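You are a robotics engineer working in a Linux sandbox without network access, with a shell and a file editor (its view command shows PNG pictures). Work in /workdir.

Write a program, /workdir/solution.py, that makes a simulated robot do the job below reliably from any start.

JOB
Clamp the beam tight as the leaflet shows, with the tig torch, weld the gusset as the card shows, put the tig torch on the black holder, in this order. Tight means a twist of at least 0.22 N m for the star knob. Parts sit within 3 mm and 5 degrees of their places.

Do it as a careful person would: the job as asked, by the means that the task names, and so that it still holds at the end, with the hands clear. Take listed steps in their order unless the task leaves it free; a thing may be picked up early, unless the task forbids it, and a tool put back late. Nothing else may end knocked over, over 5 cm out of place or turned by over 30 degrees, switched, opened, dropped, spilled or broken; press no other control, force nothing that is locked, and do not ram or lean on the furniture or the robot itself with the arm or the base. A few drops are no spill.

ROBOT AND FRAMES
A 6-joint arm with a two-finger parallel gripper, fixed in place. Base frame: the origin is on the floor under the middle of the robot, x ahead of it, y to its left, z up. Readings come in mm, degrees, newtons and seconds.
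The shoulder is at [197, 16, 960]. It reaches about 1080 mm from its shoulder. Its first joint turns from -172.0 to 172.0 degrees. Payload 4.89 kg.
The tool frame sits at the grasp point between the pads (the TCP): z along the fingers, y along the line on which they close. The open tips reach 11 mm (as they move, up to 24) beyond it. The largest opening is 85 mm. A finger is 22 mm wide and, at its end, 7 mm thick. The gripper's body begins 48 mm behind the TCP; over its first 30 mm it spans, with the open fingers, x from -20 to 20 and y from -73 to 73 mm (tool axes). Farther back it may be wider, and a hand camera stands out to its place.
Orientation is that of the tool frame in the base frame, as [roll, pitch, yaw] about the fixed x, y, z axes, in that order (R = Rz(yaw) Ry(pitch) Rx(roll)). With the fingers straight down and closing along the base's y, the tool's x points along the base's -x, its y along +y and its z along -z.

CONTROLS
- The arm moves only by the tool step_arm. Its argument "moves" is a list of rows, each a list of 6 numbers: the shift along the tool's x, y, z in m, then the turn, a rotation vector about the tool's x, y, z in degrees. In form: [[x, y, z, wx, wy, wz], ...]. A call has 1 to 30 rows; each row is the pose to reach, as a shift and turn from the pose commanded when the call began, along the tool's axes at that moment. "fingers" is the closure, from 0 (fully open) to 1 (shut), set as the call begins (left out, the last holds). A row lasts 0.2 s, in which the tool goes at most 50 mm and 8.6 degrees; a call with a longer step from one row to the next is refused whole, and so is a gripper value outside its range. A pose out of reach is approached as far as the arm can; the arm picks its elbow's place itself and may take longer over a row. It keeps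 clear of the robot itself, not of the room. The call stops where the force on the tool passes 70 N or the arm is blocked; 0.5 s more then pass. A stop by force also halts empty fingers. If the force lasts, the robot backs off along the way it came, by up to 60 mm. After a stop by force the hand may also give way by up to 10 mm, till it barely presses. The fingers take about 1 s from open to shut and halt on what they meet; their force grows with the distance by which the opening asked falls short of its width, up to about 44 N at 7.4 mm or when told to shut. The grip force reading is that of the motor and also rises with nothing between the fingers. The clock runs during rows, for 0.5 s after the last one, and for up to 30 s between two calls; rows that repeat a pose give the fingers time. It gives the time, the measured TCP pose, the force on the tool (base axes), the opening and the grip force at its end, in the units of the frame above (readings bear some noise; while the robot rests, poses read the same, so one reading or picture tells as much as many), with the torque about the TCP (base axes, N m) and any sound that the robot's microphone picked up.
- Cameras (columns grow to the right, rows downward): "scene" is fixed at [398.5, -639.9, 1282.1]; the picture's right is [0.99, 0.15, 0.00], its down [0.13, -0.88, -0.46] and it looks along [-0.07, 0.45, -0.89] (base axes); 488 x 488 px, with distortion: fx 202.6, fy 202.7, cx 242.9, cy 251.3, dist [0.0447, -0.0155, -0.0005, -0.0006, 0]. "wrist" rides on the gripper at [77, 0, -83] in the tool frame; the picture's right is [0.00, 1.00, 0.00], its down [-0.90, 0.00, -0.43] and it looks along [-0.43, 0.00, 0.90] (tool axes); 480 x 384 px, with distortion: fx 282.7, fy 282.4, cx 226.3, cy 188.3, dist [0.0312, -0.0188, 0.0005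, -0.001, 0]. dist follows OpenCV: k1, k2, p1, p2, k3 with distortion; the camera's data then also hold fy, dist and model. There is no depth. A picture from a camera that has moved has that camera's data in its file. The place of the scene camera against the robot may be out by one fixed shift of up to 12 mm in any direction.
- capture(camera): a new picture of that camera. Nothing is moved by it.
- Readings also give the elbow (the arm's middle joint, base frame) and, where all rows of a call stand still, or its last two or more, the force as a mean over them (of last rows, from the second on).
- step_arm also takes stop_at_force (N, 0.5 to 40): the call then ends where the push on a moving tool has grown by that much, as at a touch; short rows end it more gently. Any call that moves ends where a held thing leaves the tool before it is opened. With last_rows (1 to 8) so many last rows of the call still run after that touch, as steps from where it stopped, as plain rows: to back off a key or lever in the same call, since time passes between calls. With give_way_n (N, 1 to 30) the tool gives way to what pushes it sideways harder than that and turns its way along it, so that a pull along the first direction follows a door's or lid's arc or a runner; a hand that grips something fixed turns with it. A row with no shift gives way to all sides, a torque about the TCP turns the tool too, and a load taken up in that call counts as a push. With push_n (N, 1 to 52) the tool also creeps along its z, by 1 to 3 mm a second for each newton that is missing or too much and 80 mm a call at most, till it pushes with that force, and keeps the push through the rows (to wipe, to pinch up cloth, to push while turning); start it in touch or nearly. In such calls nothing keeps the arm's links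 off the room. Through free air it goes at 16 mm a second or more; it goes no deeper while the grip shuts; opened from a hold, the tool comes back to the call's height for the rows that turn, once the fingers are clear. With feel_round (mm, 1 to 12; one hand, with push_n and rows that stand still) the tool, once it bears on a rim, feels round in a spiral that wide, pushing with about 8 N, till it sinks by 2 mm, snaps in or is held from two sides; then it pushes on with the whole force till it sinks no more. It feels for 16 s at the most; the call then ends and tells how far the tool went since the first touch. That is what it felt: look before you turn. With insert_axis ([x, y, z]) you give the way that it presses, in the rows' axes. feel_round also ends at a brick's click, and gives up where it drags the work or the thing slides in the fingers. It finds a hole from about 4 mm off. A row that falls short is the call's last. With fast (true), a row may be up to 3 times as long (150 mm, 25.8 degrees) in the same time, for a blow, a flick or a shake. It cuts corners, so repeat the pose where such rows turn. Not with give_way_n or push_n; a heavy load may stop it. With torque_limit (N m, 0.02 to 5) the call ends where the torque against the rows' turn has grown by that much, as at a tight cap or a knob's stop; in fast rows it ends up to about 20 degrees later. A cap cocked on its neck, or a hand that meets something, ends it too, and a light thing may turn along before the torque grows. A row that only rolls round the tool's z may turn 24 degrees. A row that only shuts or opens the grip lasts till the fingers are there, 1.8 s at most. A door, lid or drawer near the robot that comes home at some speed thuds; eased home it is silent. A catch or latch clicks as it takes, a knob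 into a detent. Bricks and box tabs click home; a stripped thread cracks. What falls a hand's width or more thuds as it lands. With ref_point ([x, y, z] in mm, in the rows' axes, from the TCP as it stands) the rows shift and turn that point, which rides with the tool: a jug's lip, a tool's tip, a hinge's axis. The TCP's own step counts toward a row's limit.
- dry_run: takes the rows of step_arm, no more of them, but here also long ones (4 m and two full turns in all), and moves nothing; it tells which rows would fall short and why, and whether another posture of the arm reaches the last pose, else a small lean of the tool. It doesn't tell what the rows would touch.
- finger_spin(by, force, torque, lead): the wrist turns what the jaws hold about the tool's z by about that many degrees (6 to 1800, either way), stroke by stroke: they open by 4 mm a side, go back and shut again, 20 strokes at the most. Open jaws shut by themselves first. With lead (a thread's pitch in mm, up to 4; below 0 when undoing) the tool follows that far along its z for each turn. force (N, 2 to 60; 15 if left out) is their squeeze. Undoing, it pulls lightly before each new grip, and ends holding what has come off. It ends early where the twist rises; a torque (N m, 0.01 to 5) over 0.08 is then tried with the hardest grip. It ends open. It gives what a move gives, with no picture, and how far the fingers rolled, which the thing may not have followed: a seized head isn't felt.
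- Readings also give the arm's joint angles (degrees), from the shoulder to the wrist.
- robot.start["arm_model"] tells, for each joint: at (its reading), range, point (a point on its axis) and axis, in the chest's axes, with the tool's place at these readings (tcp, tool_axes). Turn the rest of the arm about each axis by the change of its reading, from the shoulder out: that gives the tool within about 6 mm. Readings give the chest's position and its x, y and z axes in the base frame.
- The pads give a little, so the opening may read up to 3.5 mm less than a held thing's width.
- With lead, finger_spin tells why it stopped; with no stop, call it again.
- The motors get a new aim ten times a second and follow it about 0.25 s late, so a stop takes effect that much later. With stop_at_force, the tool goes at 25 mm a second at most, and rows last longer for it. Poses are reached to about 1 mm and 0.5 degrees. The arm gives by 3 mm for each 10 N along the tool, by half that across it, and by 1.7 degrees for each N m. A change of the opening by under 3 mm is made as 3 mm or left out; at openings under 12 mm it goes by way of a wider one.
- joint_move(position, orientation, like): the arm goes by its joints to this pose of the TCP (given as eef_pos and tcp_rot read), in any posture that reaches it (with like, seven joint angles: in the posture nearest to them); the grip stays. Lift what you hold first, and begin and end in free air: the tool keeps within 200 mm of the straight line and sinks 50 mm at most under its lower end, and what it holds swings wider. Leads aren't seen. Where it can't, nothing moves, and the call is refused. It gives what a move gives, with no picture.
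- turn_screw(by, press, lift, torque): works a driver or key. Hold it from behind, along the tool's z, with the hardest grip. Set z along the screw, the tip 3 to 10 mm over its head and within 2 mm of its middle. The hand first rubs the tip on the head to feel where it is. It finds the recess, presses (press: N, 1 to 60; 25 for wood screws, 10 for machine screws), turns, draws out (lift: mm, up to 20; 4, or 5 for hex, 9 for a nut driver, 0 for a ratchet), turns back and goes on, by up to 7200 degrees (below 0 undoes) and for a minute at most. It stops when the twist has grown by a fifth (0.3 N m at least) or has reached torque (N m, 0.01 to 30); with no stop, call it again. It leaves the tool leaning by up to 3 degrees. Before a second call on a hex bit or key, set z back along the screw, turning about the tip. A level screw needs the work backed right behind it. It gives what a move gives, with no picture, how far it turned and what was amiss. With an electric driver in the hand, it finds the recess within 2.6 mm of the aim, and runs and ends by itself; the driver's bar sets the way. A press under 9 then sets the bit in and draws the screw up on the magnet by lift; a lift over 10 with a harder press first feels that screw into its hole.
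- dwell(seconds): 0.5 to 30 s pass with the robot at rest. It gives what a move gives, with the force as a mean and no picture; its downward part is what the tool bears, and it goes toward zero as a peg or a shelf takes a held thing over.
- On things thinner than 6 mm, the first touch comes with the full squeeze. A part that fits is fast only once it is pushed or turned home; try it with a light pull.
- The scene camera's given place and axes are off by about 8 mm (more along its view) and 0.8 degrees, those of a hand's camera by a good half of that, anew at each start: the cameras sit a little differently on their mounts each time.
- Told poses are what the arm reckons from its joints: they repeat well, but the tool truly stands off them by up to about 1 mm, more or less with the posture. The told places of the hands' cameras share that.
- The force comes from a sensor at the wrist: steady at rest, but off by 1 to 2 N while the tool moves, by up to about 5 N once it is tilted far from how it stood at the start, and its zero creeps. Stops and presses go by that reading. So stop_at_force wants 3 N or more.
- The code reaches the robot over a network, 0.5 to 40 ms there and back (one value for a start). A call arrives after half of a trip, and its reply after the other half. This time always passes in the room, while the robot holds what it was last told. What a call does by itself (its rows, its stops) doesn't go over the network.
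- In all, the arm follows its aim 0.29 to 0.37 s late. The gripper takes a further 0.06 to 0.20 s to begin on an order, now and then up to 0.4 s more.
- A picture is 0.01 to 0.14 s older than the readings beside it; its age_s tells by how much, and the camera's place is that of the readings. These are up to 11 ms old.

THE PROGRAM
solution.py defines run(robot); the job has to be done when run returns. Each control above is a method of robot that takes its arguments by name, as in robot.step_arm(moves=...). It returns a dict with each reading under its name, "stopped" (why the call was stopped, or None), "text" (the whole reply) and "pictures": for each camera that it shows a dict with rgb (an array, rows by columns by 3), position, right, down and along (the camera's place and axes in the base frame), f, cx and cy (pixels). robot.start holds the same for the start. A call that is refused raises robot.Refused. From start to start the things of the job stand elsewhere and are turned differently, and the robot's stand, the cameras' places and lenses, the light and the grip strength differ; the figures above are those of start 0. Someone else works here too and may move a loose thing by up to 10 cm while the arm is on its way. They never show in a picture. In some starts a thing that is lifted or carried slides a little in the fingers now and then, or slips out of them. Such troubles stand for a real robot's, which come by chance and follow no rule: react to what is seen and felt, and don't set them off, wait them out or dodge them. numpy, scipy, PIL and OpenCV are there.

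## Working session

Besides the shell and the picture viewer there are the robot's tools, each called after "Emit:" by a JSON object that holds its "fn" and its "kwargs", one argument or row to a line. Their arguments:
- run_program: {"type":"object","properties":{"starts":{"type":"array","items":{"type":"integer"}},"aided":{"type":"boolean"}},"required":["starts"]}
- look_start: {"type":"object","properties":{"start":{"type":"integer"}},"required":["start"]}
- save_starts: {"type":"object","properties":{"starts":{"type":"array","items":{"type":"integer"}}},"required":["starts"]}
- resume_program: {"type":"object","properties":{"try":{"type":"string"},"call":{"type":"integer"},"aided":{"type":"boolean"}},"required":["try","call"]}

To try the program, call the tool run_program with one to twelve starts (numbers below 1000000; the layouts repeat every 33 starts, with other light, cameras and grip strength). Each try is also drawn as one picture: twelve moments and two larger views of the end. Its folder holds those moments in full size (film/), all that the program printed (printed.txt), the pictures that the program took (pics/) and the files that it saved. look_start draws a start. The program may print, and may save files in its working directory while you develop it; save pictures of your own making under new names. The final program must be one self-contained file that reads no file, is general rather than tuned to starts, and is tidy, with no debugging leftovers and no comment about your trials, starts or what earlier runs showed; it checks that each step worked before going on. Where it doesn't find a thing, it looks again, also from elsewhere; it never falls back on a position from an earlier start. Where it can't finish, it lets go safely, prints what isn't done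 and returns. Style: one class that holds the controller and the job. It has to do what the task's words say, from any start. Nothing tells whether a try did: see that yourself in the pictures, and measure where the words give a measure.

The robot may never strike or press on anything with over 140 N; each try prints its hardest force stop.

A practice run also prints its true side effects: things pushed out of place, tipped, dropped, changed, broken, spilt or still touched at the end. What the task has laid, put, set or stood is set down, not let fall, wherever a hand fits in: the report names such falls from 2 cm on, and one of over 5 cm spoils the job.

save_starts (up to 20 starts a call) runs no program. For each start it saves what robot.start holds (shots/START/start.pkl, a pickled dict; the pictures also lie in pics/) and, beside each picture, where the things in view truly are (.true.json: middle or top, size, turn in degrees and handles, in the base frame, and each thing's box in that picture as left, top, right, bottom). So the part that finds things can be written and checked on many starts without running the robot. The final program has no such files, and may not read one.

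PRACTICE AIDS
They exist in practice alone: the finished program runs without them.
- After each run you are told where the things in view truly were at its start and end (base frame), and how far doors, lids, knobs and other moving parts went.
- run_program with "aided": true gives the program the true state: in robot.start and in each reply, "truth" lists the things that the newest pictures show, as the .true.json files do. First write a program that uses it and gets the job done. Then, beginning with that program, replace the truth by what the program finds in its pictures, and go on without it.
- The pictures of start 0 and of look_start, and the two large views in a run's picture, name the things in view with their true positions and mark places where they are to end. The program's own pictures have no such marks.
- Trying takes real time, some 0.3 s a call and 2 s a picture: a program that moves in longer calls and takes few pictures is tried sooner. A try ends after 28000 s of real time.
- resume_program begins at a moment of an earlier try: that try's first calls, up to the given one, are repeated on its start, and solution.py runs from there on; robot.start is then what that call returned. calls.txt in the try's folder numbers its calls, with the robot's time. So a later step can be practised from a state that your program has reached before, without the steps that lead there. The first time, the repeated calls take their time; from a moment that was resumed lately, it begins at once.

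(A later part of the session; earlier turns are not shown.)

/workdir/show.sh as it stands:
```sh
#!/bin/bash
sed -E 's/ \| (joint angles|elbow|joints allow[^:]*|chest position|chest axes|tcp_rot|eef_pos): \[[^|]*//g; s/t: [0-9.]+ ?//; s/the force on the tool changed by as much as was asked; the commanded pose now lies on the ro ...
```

```bash
cd /workdir && ./show.sh runs/013_start9/dev.txt 420; wc -l src/*.py | tail -20
```

```text
[24 t=37] cal [ 2.  -2.2  1.3  0.3  0.3  0.3] [701.9   0.4 757.6   0.    0.    0. ]
[66 t=83] survey missing [] [] 77
[66 t=83] ===== pin [ 50.5 130. ]
[66 t=83] plan  pin [153.  110.3 -18.    7.6   0. ] c0.3 lean 0/0 skew 0 open 30/24 1s
[69 t=110]   hover pin d[ 0.5 -0.4  0.   0.   0.  -0. ] sup 0.58 col 0.66 seen 57
[73 t=116]   take True 15.6 hold dev [ 0.4 -0.  -0.2 -0.  -0.  -0. ]
[75 t=120]   held d[ 0.1 -0.1  0.6 -0.3 -0.1  0. ] sup 0.66 col 0.78 seen 32  w 15.6
[77 t=125]    felt at [-0.4 -0.2  5. ] F [-0.7 -0.1 -0.4] T [6. 2. 0.]
[77 t=125]   lower True [ 0.3 -0.3  1.   0.   0.1  0.2]
[80 t=128]   sits pin d[-0.4  1.   0.   0.   0.  -0. ] sup 0.75 col 0.67 seen 41
[80 t=128] ===== pin [  50.5 -130. ]
[80 t=128] plan  pin [-90.5 121.  -18.    0.    0. ] c0.5 lean 10/10 skew 0 open 30/24 3s
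[83 t=134]   hover pin d[-0.2  0.1  0.   0.   0.   0. ] sup 0.80 col 0.76 seen 52
[87 t=140]   take True 15.6 hold dev [ 0.3 -0.   0.5 -0.  -0.   0. ]
[89 t=144]   held d[-0.5  0.   0.7  0.   0.2 -0. ] sup 0.71 col 0.23 seen 30  w 15.6
[91 t=148]    felt at [-0.3 -0.1  4.8] F [-0.4  0.   0.4] T [-2. -4.  0.]
[91 t=148]   lower True [-0.1 -0.1  0.8 -0.2 -0.2  0.3]
[94 t=151]   sits pin d[-0.  -0.2  0.   0.   0.   0. ] sup 0.75 col 0.60 seen 40
[94 t=151] ===== pin [-29.2 169. ]
[94 t=151] plan  pin [-83.9 221.  -18.    7.6   0. ] c0.2 lean 0/0 skew 0 open 30/24 0s
[97 t=156]   hover pin d[-0.1  0.2  0.   0.   0.  -0. ] sup 0.60 col 0.62 seen 57
[101 t=161]   take True 16.0 hold dev [-0.2  0.   0.7 -0.   0.   0. ]
[103 t=163]   held d[ 0.   0.1 -0.2 -0.2  0.  -0. ] sup 0.69 col 0.71 seen 34  w 16.0
[105 t=168]    felt at [ 0.2 -0.1  5.2] F [-0.7 -0.6  0.1] T [ 7. -5.  0.]
[105 t=168]   lower True [-0.1  0.2  1.2  0.3  0.4 -0.3]
[108 t=171]   sits pin d[0.4 1.  0.  0.  0.  0. ] sup 0.67 col 0.57 seen 46
[108 t=171] ===== pin [ -29.2 -169. ]
[108 t=171] plan  pin [-137.9  258.3  -18.     0.     0. ] c0.2 lean 0/0 skew 0 open 30/24 0s
[111 t=174]   hover pin d[0.3 0.3 0.  0.  0.  0. ] sup 0.62 col 0.70 seen 57
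[115 t=180]   take True 15.6 hold dev [-0.1  0.   0.4  0.   0.   0. ]
[117 t=186]   held d[ 0.  -0.9  1.1 -0.  -0.  -0. ] sup 0.70 col 0.76 seen 32  w 15.6
[119 t=190]    felt at [ 0.3 -0.2  4.9] F [-0.4  0.   0.3] T [ 3. -2.  0.]
[119 t=190]   lower True [ 0.4  0.1  0.9 -0.1 -0.1 -0. ]
[122 t=194]   sits pin d[ 0.   0.6  0.   0.   0.  -0. ] sup 0.64 col 0.68 seen 45
[122 t=194] ===== pin [-50.5 130. ]
[122 t=194] plan  pin [ 47.4 418.4 -18.    7.6   0. ] c0.4 lean 10/10 skew 0 open 30/24 1s
[125 t=200]   hover pin d[ 0.   0.2  0.   0.   0.  -0. ] sup 0.67 col 0.47 seen 42
[129 t=206]   take True 16.0 hold dev [-0.   0.   0.2  0.  -0.  -0. ]
[131 t=210]   held d[ 0.   0.2  0.  -0.3 -0.   0. ] sup 0.69 col 0.59 seen 32  w 16.0
[133 t=215]    felt at [-0.3 -0.2  4.8] F [-0.7 -0.4  0.8] T [ 2. -8.  0.]
[133 t=215]   lower True [-0.  -0.2  0.8  0.2  0.2  0.1]
[136 t=218]   sits pin d[-0.4  0.4  0.   0.   0.  -0. ] sup 0.74 col 0.59 seen 44
[136 t=218] ===== pin [ -50.5 -130. ]
[136 t=218] plan  pin [102.2 476.9 -18.    7.6   0. ] c0.2 lean 0/0 skew 0 open 30/24 0s
[139 t=222]   hover pin d[ 0.2  0.2  0.   0.   0.  -0. ] sup 0.59 col 0.60 seen 57
[143 t=228]   take True 16.0 hold dev [ 0.1 -0.  -0.  -0.   0.   0. ]
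[146 t=238]   held d[-0.  -0.5  0.9 -0.2 -0.  -0. ] sup 0.68 col 0.76 seen 34  w 16.0
[148 t=242]    felt at [ 0.1 -0.   4.6] F [-0.2 -0.1  0.1] T [ 1. -1.  0.]
[148 t=242]   lower True [-0.  -0.1  0.6 -0.2 -0.   0.3]
[151 t=245]   sits pin d[-0.1  0.5  0.   0.   0.   0. ] sup 0.77 col 0.64 seen 46
[151 t=245] ===== square tube [-29.   0.]
[151 t=245] plan  square tube [-184.5   17.8  -18.     1.6    0. ] c0.2 lean 0/0 skew 0 open 39/33 0s
[156 t=252] locate square tube [-184.5   17.8  -18.     1.6    0. ] -> close [array([-184.3,   18.1,  -18. ,    1.9,    0. ])] d[-0.3  0.4 -0.   0.   0.   0. ] sup 0.52 col 0.74 seen 368
[156 t=252] plan  square tube [-184.3   18.1  -18.     1.9    0. ] c0.2 lean 0/0 skew 0 open 39/33 0s
[159 t=259]   hover square tube d[-0.3  0.   0.   0.   0.  -0.3] sup 0.72 col 0.90 seen 204
[163 t=265]   take True 24.9 hold dev [ 0.3 -0.  -0.1  0.  -0.  -0. ]
[165 t=268]   held d[-0.   0.3 -2.1  0.6  0.  -0. ] sup 0.56 col 0.81 seen 96 CHANGED w 24.9
[167 t=275]    felt at [-0. -0.  2.] F [-0.5 -0.4 -2.7] T [ 3. -3. -3.]
[167 t=275]   lower True [-0.1  0.1 -2.   0.1  0.2 -0. ]
[170 t=278]   sits square tube d[0.3 0.  0.  0.  0.  0. ] sup 0.57 col 0.90 seen 202
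[170 t=278] ===== flat bar [37.5  0. ]
[170 t=278] plan  flat bar [-127.    19.9  -15.5  180.     0. ] c0.2 lean 0/0 skew 0 open 22/16 0s
[175 t=287] locate flat bar [-127.    19.9  -15.5  180.     0. ] -> close [array([-126. ,   19.6,  -16.5, -180. ,    0. ])] d[-0.3  0.3 -2.3  0.4 -0.7 -0.1] sup 0.61 col 0.74 seen 180
[175 t=287] plan  flat bar [-126.    19.6  -16.5 -180.     0. ] c0.3 lean 0/0 skew 0 open 22/16 0s
[178 t=292]   hover flat bar d[ 0.4 -0.   0.   0.   0.  -0.2] sup 0.68 col 0.80 seen 144
[182 t=298]   take True 8.0 hold dev [-0.2 -0.  -0.1  0.  -0.   0. ]
[184 t=301]   held d[ 0.   0.4 -2.3  0.7 -0.   0. ] sup 0.58 col 0.73 seen 52 CHANGED w 8.0
[186 t=308]   lower True [-0.3 -0.3 -4.   0.   0.1  0.3]
[189 t=311]   sits flat bar d[-1.2 -0.   0.   0.   0.   0.2] sup 0.69 col 0.79 seen 143
[189 t=311] ===== rib [  8.5 145. ]
[189 t=311] plan  rib [ 82.7 223.7 -18.  176.    0. ] c0.2 lean 0/0 skew 0 open 39/33 0s
[192 t=314]   hover rib d[-0.4  0.2  0.   0.   0.   0.2] sup 0.67 col 0.73 seen 68
[196 t=320]   take True 24.9 hold dev [ 0.3  0.   0.9 -0.   0.   0. ]
[198 t=324]   held d[-0.   1.4 -2.  -1.   0.  -0. ] sup 0.66 col 0.66 seen 50 CHANGED w 24.9
[200 t=330]   lower True [-0.   0.3 -1.8 -0.3  0.1 -0. ]
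[203 t=334]   sits rib d[-0.3 -1.5  0.   0.   0.  -0.2] sup 0.71 col 0.79 seen 47
[203 t=334] ===== rib [   8.5 -145. ]
[203 t=334] plan  rib [-23.8 476.1 -18.   84.9   0. ] c0.3 lean 0/0 skew 0 open 39/33 0s
[206 t=341]   hover rib d[ 0.6 -0.8 -0.   0.   0.  -0.3] sup 0.60 col 0.87 seen 74
[210 t=347]   take True 24.9 hold dev [-0.1  0.   0.2  0.   0.   0. ]
[213 t=355]   held d[ 0.   2.5 -1.6 -1.3 -0.   0. ] sup 0.69 col 0.70 seen 47 CHANGED w 24.9
[215 t=361]    felt at [ 0.2 -0.3  2.9] F [ 0.2 -0.2  0. ] T [ 6.  5. -3.]
[215 t=361]   lower True [ 0.3  0.3 -1.1  0.2 -0.  -0. ]
[218 t=364]   sits rib d[ 0.  -2.   0.   0.   0.  -0.9] sup 0.75 col 0.81 seen 46
[227 t=381]   SITS True d[-0.9  0.2  0.1  1.1  2.7  0.1] sup 0.68 col 0.66 seen 168
[227 t=381] ===== gusset [8.5 0. ]
[227 t=381] plan  gusset [-161.9  347.9  -18.   177.     0. ] c0.3 lean 0/0 skew 0 open 34/28 0s
[230 t=388]   hover gusset d[-0.2 -0.6  0.   0.   0.   0. ] sup 0.64 col 0.41 seen 148
[234 t=394]   take True 19.9 hold dev [ 0.3  0.  -0.5  0.  -0.   0. ]
[236 t=399]   held d[-0.   1.2 -0.7  0.6  0.  -0. ] sup 0.48 col 0.35 seen 104  w 19.9
[238 t=403]    felt at [ 0.5 -0.2  4. ] F [-0.2  0.  -0.2] T [ 4.  2. -2.]
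[238 t=403]   lower True [-0.4  0.2  0.  -0.  -0.1 -0.1]
[241 t=406]   sits gusset d[-0.7  0.7  0.   0.   0.  -0. ] sup 0.67 col 0.42 seen 144
[241 t=406] ===== strap [  8.5 105. ]
[241 t=406] plan  strap [146.4 -79.4 -18.   59.9   0. ] c0.4 lean 0/0 skew 0 open 36/30 0s
[245 t=416]   hover strap d[ 0.4 -0.4  0.   0.   0.  -0.1] sup 0.81 col 0.71 seen 113
[249 t=421]   take True 22.0 hold dev [ 0.2  0.  -0.   0.   0.  -0. ]
[251 t=427]   held d[ 0.   1.1 -0.7  0.1 -0.   0. ] sup 0.73 col 0.69 seen 78  w 22.0
[253 t=432]    felt at [ 0.  -0.3  4.4] F [-0.1 -0.2 -0.6] T [5. 1. 0.]
[253 t=432]   lower True [ 0.3 -0.1  0.4 -0.2 -0.1 -0.2]
[256 t=436]   sits strap d[-0.   0.7  0.   0.   0.   0.1] sup 0.81 col 0.81 seen 105
[256 t=436] ===== strap [   8.5 -105. ]
[256 t=436] plan  strap [  13.2 -310.2  -18.   137.2    0. ] c0.3 lean 0/0 skew 0 open 36/30 0s
[259 t=442]   hover strap d[ 0.1  0.   0.   0.   0.  -0. ] sup 0.90 col 0.86 seen 113
[263 t=448]   take True 22.0 hold dev [-0.   0.  -0.3 -0.   0.   0. ]
[265 t=453]   held d[ 0.   1.2 -0.8  0.1 -0.   0. ] sup 0.75 col 0.72 seen 78  w 22.0
[267 t=458]    felt at [-0.  -0.3  4.4] F [ 0.4  0.3 -0.1] T [-2. 10. -1.]
[267 t=458]   lower True [ 0.4  0.   0.4  0.1 -0.3  0.1]
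[270 t=462]   sits strap d[0.1 0.5 0.  0.  0.  0.1] sup 0.89 col 0.79 seen 96
[270 t=462] ===== star knob [  8.5 105. ]
[270 t=462] plan  star knob [ -97.8 -185.4  -18.    48.7    0. ] c0.4 lean 0/0 skew 0 open 49/43 0s
[273 t=465]   hover star knob d[-0.1 -0.2  0.   0.   0.   0.2] sup 0.59 col 0.79 seen 104
[277 t=471]   take True 35.1 hold dev [ 0.2 -0.  -0.2 -0.   0.  -0. ]
[279 t=475]   held d[ 0.3 -0.5 -1.5  1.2  0.7  0. ] sup 0.59 col 0.61 seen 73 CHANGED w 35.1
[281 t=478]    felt at [ 1.  -0.4 10.3] F [ 0.4 -0.  -0.3] T [2. 4. 0.]
[281 t=478]   lower True [ 0.3 -0.9  6.3  0.2 -0.3  0.1]
[282 t=478]    reply step_arm | tcp_rot: [179.9, 1.9, 179.7] | wrist_force: [-0.7, -0.1, 0.5] | mean force: [-0.8, -0.2, 7.4] | wrist_torque: [0.04, -0.03, -0.01] | width: 35.1 | grip_force: 22.7| elbow: [289.0, -4.1, 1317.9]| the tool went since the first touch: [-0.2, 0.0, -0.1]| chest axes: [[1.0, 0.0, 0.0], [0.0, 1.0, 0.0], [0.0, 0.0, 1.0]] | stopped in row 3: it sank and bears again, or is held from two sides; t
[283 t=484]    reply finger_spin | tcp_rot: [179.0, -1.6, 29.7] | wrist_force: [0.0, -0.3, -0.1] | mean force: [0.07, -0.25, -0.2] | wrist_torque: [0.03, 0.02, 0.0] | width: 52.8 | grip_force: 0.1| elbow: [291.2, -2.9, 1316.0]| chest axes: [[1.0, 0.0, 0.0], [0.0, 1.0, 0.0], [0.0, 0.0, 1.0]] | fingers rolled: 1050.0 | strokes: 7
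[285 t=552]    reply finger_spin | tcp_rot: [-179.6, 1.5, 29.5] | wrist_force: [0.4, -0.5, -0.1] | mean force: [0.39, -0.62, -0.32] | wrist_torque: [0.07, 0.1, -0.01] | width: 51.7 | grip_force: 0.1| elbow: [301.2, -3.0, 1310.0]| chest axes: [[1.0, 0.0, 0.0], [0.0, 1.0, 0.0], [0.0, 0.0, 1.0]] | fingers rolled: 900.0 | strokes: 6
[287 t=619]    reply finger_spin | tcp_rot: [-178.9, 0.6, 91.9] | wrist_force: [-0.1, -0.1, -0.4] | mean force: [-0.16, 0.01, -0.56] | wrist_torque: [-0.01, 0.02, 0.0] | width: 51.7 | grip_force: 0.1| elbow: [300.0, -2.9, 1311.0]| chest axes: [[1.0, 0.0, 0.0], [0.0, 1.0, 0.0], [0.0, 0.0, 1.0]] | fingers rolled: 131.0 | strokes: 3 | stopped: the twist at the wrist rose to the torque asked for
[289 t=646]    reply finger_spin | tcp_rot: [-179.8, 1.3, 91.2] | wrist_force: [0.2, 0.7, -0.1] | mean force: [-0.08, 0.56, -0.35] | wrist_torque: [-0.11, 0.07, 0.0] | width: 51.7 | grip_force: 0.1| elbow: [299.0, -1.0, 1311.9]| chest axes: [[1.0, 0.0, 0.0], [0.0, 1.0, 0.0], [0.0, 0.0, 1.0]] | fingers rolled: 0.0 | strokes: 2 | stopped: the twist at the wrist rose to the torque asked for
[291 t=659]    reply finger_spin | tcp_rot: [-180.0, 1.3, 90.7] | wrist_force: [0.3, 0.0, 0.0] | mean force: [0.35, 0.09, -0.16] | wrist_torque: [-0.01, 0.07, -0.01] | width: 51.7 | grip_force: 0.1| elbow: [299.0, -1.0, 1311.9]| chest axes: [[1.0, 0.0, 0.0], [0.0, 1.0, 0.0], [0.0, 0.0, 1.0]] | fingers rolled: 0.0 | strokes: 2 | stopped: the twist at the wrist rose to the torque asked for
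[293 t=673]    reply finger_spin | tcp_rot: [180.0, 1.3, 90.9] | wrist_force: [0.6, -0.2, -0.4] | mean force: [0.58, -0.31, -0.42] | wrist_torque: [0.01, 0.12, -0.01] | width: 51.7 | grip_force: 0.0| elbow: [299.0, -1.0, 1311.9]| chest axes: [[1.0, 0.0, 0.0], [0.0, 1.0, 0.0], [0.0, 0.0, 1.0]] | fingers rolled: 0.0 | strokes: 2 | stopped: the twist at the wrist rose to the torque asked for
[295 t=686]    reply finger_spin | tcp_rot: [180.0, 1.3, 91.0] | wrist_force: [0.5, -0.1, -0.5] | mean force: [0.37, -0.23, -0.45] | wrist_torque: [0.0, 0.12, -0.01] | width: 51.7 | grip_force: 0.0| elbow: [299.0, -1.0, 1311.9]| chest axes: [[1.0, 0.0, 0.0], [0.0, 1.0, 0.0], [0.0, 0.0, 1.0]] | fingers rolled: 0.0 | strokes: 2 | stopped: the twist at the wrist rose to the torque asked for
[297 t=700]    reply finger_spin | tcp_rot: [180.0, 1.3, 90.9] | wrist_force: [0.7, -0.1, -0.5] | mean force: [0.81, -0.48, -0.52] | wrist_torque: [-0.01, 0.14, -0.01] | width: 51.7 | grip_force: 0.1| elbow: [299.0, -1.0, 1311.9]| chest axes: [[1.0, 0.0, 0.0], [0.0, 1.0, 0.0], [0.0, 0.0, 1.0]] | fingers rolled: 0.0 | strokes: 2 | stopped: the twist at the wrist rose to the torque asked for
[300 t=716]   SITS True d[ 0.3 -0.5 -1.5  1.2  0.7  0. ] sup 0.59 col 0.61 seen 73
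[300 t=716] ===== star knob [   8.5 -105. ]
[300 t=716] plan  star knob [ 136.7 -252.5  -18.    46.9    0. ] c0.4 lean 0/0 skew 0 open 49/43 0s
[303 t=722]   hover star knob d[-0.1  0.1 -0.   0.   0.   0.3] sup 0.61 col 0.74 seen 103
[307 t=727]   take True 35.1 hold dev [ 0.5 -0.   0.  -0.   0.  -0. ]
[309 t=731]   held d[-0.8  1.4 -1.7 -1.3 -0.7  0. ] sup 0.58 col 0.64 seen 73 CHANGED w 35.1
[311 t=733]    felt at [-1.  -1.5 10.3] F [-2.5 -1.9 -0.3] T [-7.  9.  1.]
[311 t=733]   lower True [-0.9  1.6  6.3 -0.1  0.2 -0. ]
[312 t=733]    reply step_arm | tcp_rot: [-179.8, 1.2, 60.4] | wrist_force: [0.0, 0.2, 0.2] | mean force: [-1.37, 0.01, 7.24] | wrist_torque: [0.02, 0.07, -0.04] | width: 35.1 | grip_force: 22.8| elbow: [282.0, -74.9, 1315.0]| the tool went since the first touch: [0.0, -0.1, -0.2]| chest axes: [[1.0, 0.0, 0.0], [0.0, 1.0, 0.0], [0.0, 0.0, 1.0]] | stopped in row 3: it sank and bears again, or is held from two sides; t
[313 t=739]    reply finger_spin | tcp_rot: [179.9, 1.2, 10.2] | wrist_force: [0.5, 0.0, -0.3] | mean force: [0.51, -0.1, -0.39] | wrist_torque: [-0.01, 0.1, 0.0] | width: 52.1 | grip_force: 0.0| elbow: [284.0, -77.0, 1312.9]| chest axes: [[1.0, 0.0, 0.0], [0.0, 1.0, 0.0], [0.0, 0.0, 1.0]] | fingers rolled: 950.0 | strokes: 6
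[315 t=807]    reply finger_spin | tcp_rot: [-178.9, 0.9, 10.3] | wrist_force: [0.5, -0.5, -0.5] | mean force: [0.47, -0.86, -0.55] | wrist_torque: [0.06, 0.1, -0.01] | width: 52.1 | grip_force: 0.1| elbow: [285.1, -79.2, 1312.0]| chest axes: [[1.0, 0.0, 0.0], [0.0, 1.0, 0.0], [0.0, 0.0, 1.0]] | fingers rolled: 900.0 | strokes: 6
[317 t=873]    reply finger_spin | tcp_rot: [-178.7, -1.1, 141.2] | wrist_force: [0.3, -0.4, -0.5] | mean force: [0.26, -0.31, -0.57] | wrist_torque: [0.05, 0.08, -0.01] | width: 52.1 | grip_force: 0.0| elbow: [286.0, -77.1, 1311.0]| chest axes: [[1.0, 0.0, 0.0], [0.0, 1.0, 0.0], [0.0, 0.0, 1.0]] | fingers rolled: 256.0 | strokes: 4 | stopped: the twist at the wrist rose to the torque asked for
[319 t=912]    reply finger_spin | tcp_rot: [179.9, 1.4, 135.1] | wrist_force: [0.6, -0.1, -0.9] | mean force: [0.5, -0.11, -0.82] | wrist_torque: [-0.01, 0.11, 0.0] | width: 51.1 | grip_force: 0.1| elbow: [280.0, -76.0, 1316.0]| chest axes: [[1.0, 0.0, 0.0], [0.0, 1.0, 0.0], [0.0, 0.0, 1.0]] | fingers rolled: 1.0 | strokes: 2 | stopped: the twist at the wrist rose to the torque asked for
[321 t=926]    reply finger_spin | tcp_rot: [180.0, 1.4, 133.3] | wrist_force: [0.2, -0.3, -0.3] | mean force: [0.48, -0.34, -0.64] | wrist_torque: [0.03, 0.06, -0.01] | width: 51.1 | grip_force: 0.1| elbow: [280.2, -74.8, 1316.0]| chest axes: [[1.0, 0.0, 0.0], [0.0, 1.0, 0.0], [0.0, 0.0, 1.0]] | fingers rolled: 0.0 | strokes: 2 | stopped: the twist at the wrist rose to the torque asked for
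[323 t=940]    reply finger_spin | tcp_rot: [-179.9, 1.4, 130.5] | wrist_force: [0.3, -0.6, -0.5] | mean force: [0.38, -0.53, -0.39] | wrist_torque: [0.06, 0.07, -0.01] | width: 51.1 | grip_force: 0.1| elbow: [280.2, -74.8, 1316.0]| chest axes: [[1.0, 0.0, 0.0], [0.0, 1.0, 0.0], [0.0, 0.0, 1.0]] | fingers rolled: 0.0 | strokes: 2 | stopped: the twist at the wrist rose to the torque asked for
[325 t=954]    reply finger_spin | tcp_rot: [-180.0, 1.4, 127.7] | wrist_force: [0.5, -0.3, -0.3] | mean force: [0.43, -0.45, -0.51] | wrist_torque: [0.04, 0.09, -0.01] | width: 51.1 | grip_force: 0.1| elbow: [280.2, -74.8, 1316.0]| chest axes: [[1.0, 0.0, 0.0], [0.0, 1.0, 0.0], [0.0, 0.0, 1.0]] | fingers rolled: 1.0 | strokes: 2 | stopped: the twist at the wrist rose to the torque asked for
[327 t=968]    reply finger_spin | tcp_rot: [180.0, 1.4, 126.5] | wrist_force: [0.5, -0.1, -0.6] | mean force: [0.62, -0.31, -0.6] | wrist_torque: [0.0, 0.11, 0.0] | width: 51.1 | grip_force: 0.0| elbow: [280.2, -74.8, 1316.0]| chest axes: [[1.0, 0.0, 0.0], [0.0, 1.0, 0.0], [0.0, 0.0, 1.0]] | fingers rolled: 0.0 | strokes: 2 | stopped: the twist at the wrist rose to the torque asked for
[330 t=984]   SITS True d[-0.8  1.4 -1.7 -1.3 -0.7  0. ] sup 0.58 col 0.64 seen 73
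[330 t=984] ===== weld
[335 t=993] locate tig torch [-156.5 -312.    60.     0.     0. ] -> close [array([-156.4, -312. ,   60.3,    0.4,    0. ])] d[-0.1 -0.3  0.3 -0.5  1.1 -0.1] sup 0.51 col 0.92 seen 449
[338 t=1000]   hover tig torch d[-0.   0.4  0.   0.   0.  -0.4] sup 0.53 col 0.94 seen 238
[342 t=1005]   take True 22.0 hold dev [-0.1  0.   0.5 -0.   0.   0. ]
[344 t=1009]   held d[-0.  -0.5  1.3  0.2 -0.  -0. ] sup 0.33 col 0.86 seen 147  w 22.0
[348 t=1020]   held d[ 0.   2.9 -0.1  3.6 -0.   0. ] sup 0.14 col 0.59 seen 151  w 22.0
[350 t=1023]   lower True [-0.  -0.6 -0.8  0.   0.  -0. ]
[352 t=1025]    reply step_arm | tcp_rot: [179.8, 0.3, 90.2] | wrist_force: [0.5, -0.3, -0.7] | wrist_torque: [0.03, 0.12, -0.02] | width: 30.4 | grip_force: 0.0| elbow: [251.2, -117.2, 1320.9]| chest position: [-0.1, -0.1, 959.9]| heard: thud
   191 src/a_geom.py
   158 src/b2_cell.py
   103 src/b_arm.py
   198 src/c2_find.py
   197 src/c_see.py
   647 src/d_job.py
   109 src/d_job0.py
   242 src/d_job1.py
    83 src/dev.py
    29 src/explore1.py
    13 src/run1.py
    23 src/run2.py
    30 src/run3.py
    22 src/run4.py
    58 src/run5.py
     4 src/z_main.py
  2107 total
```

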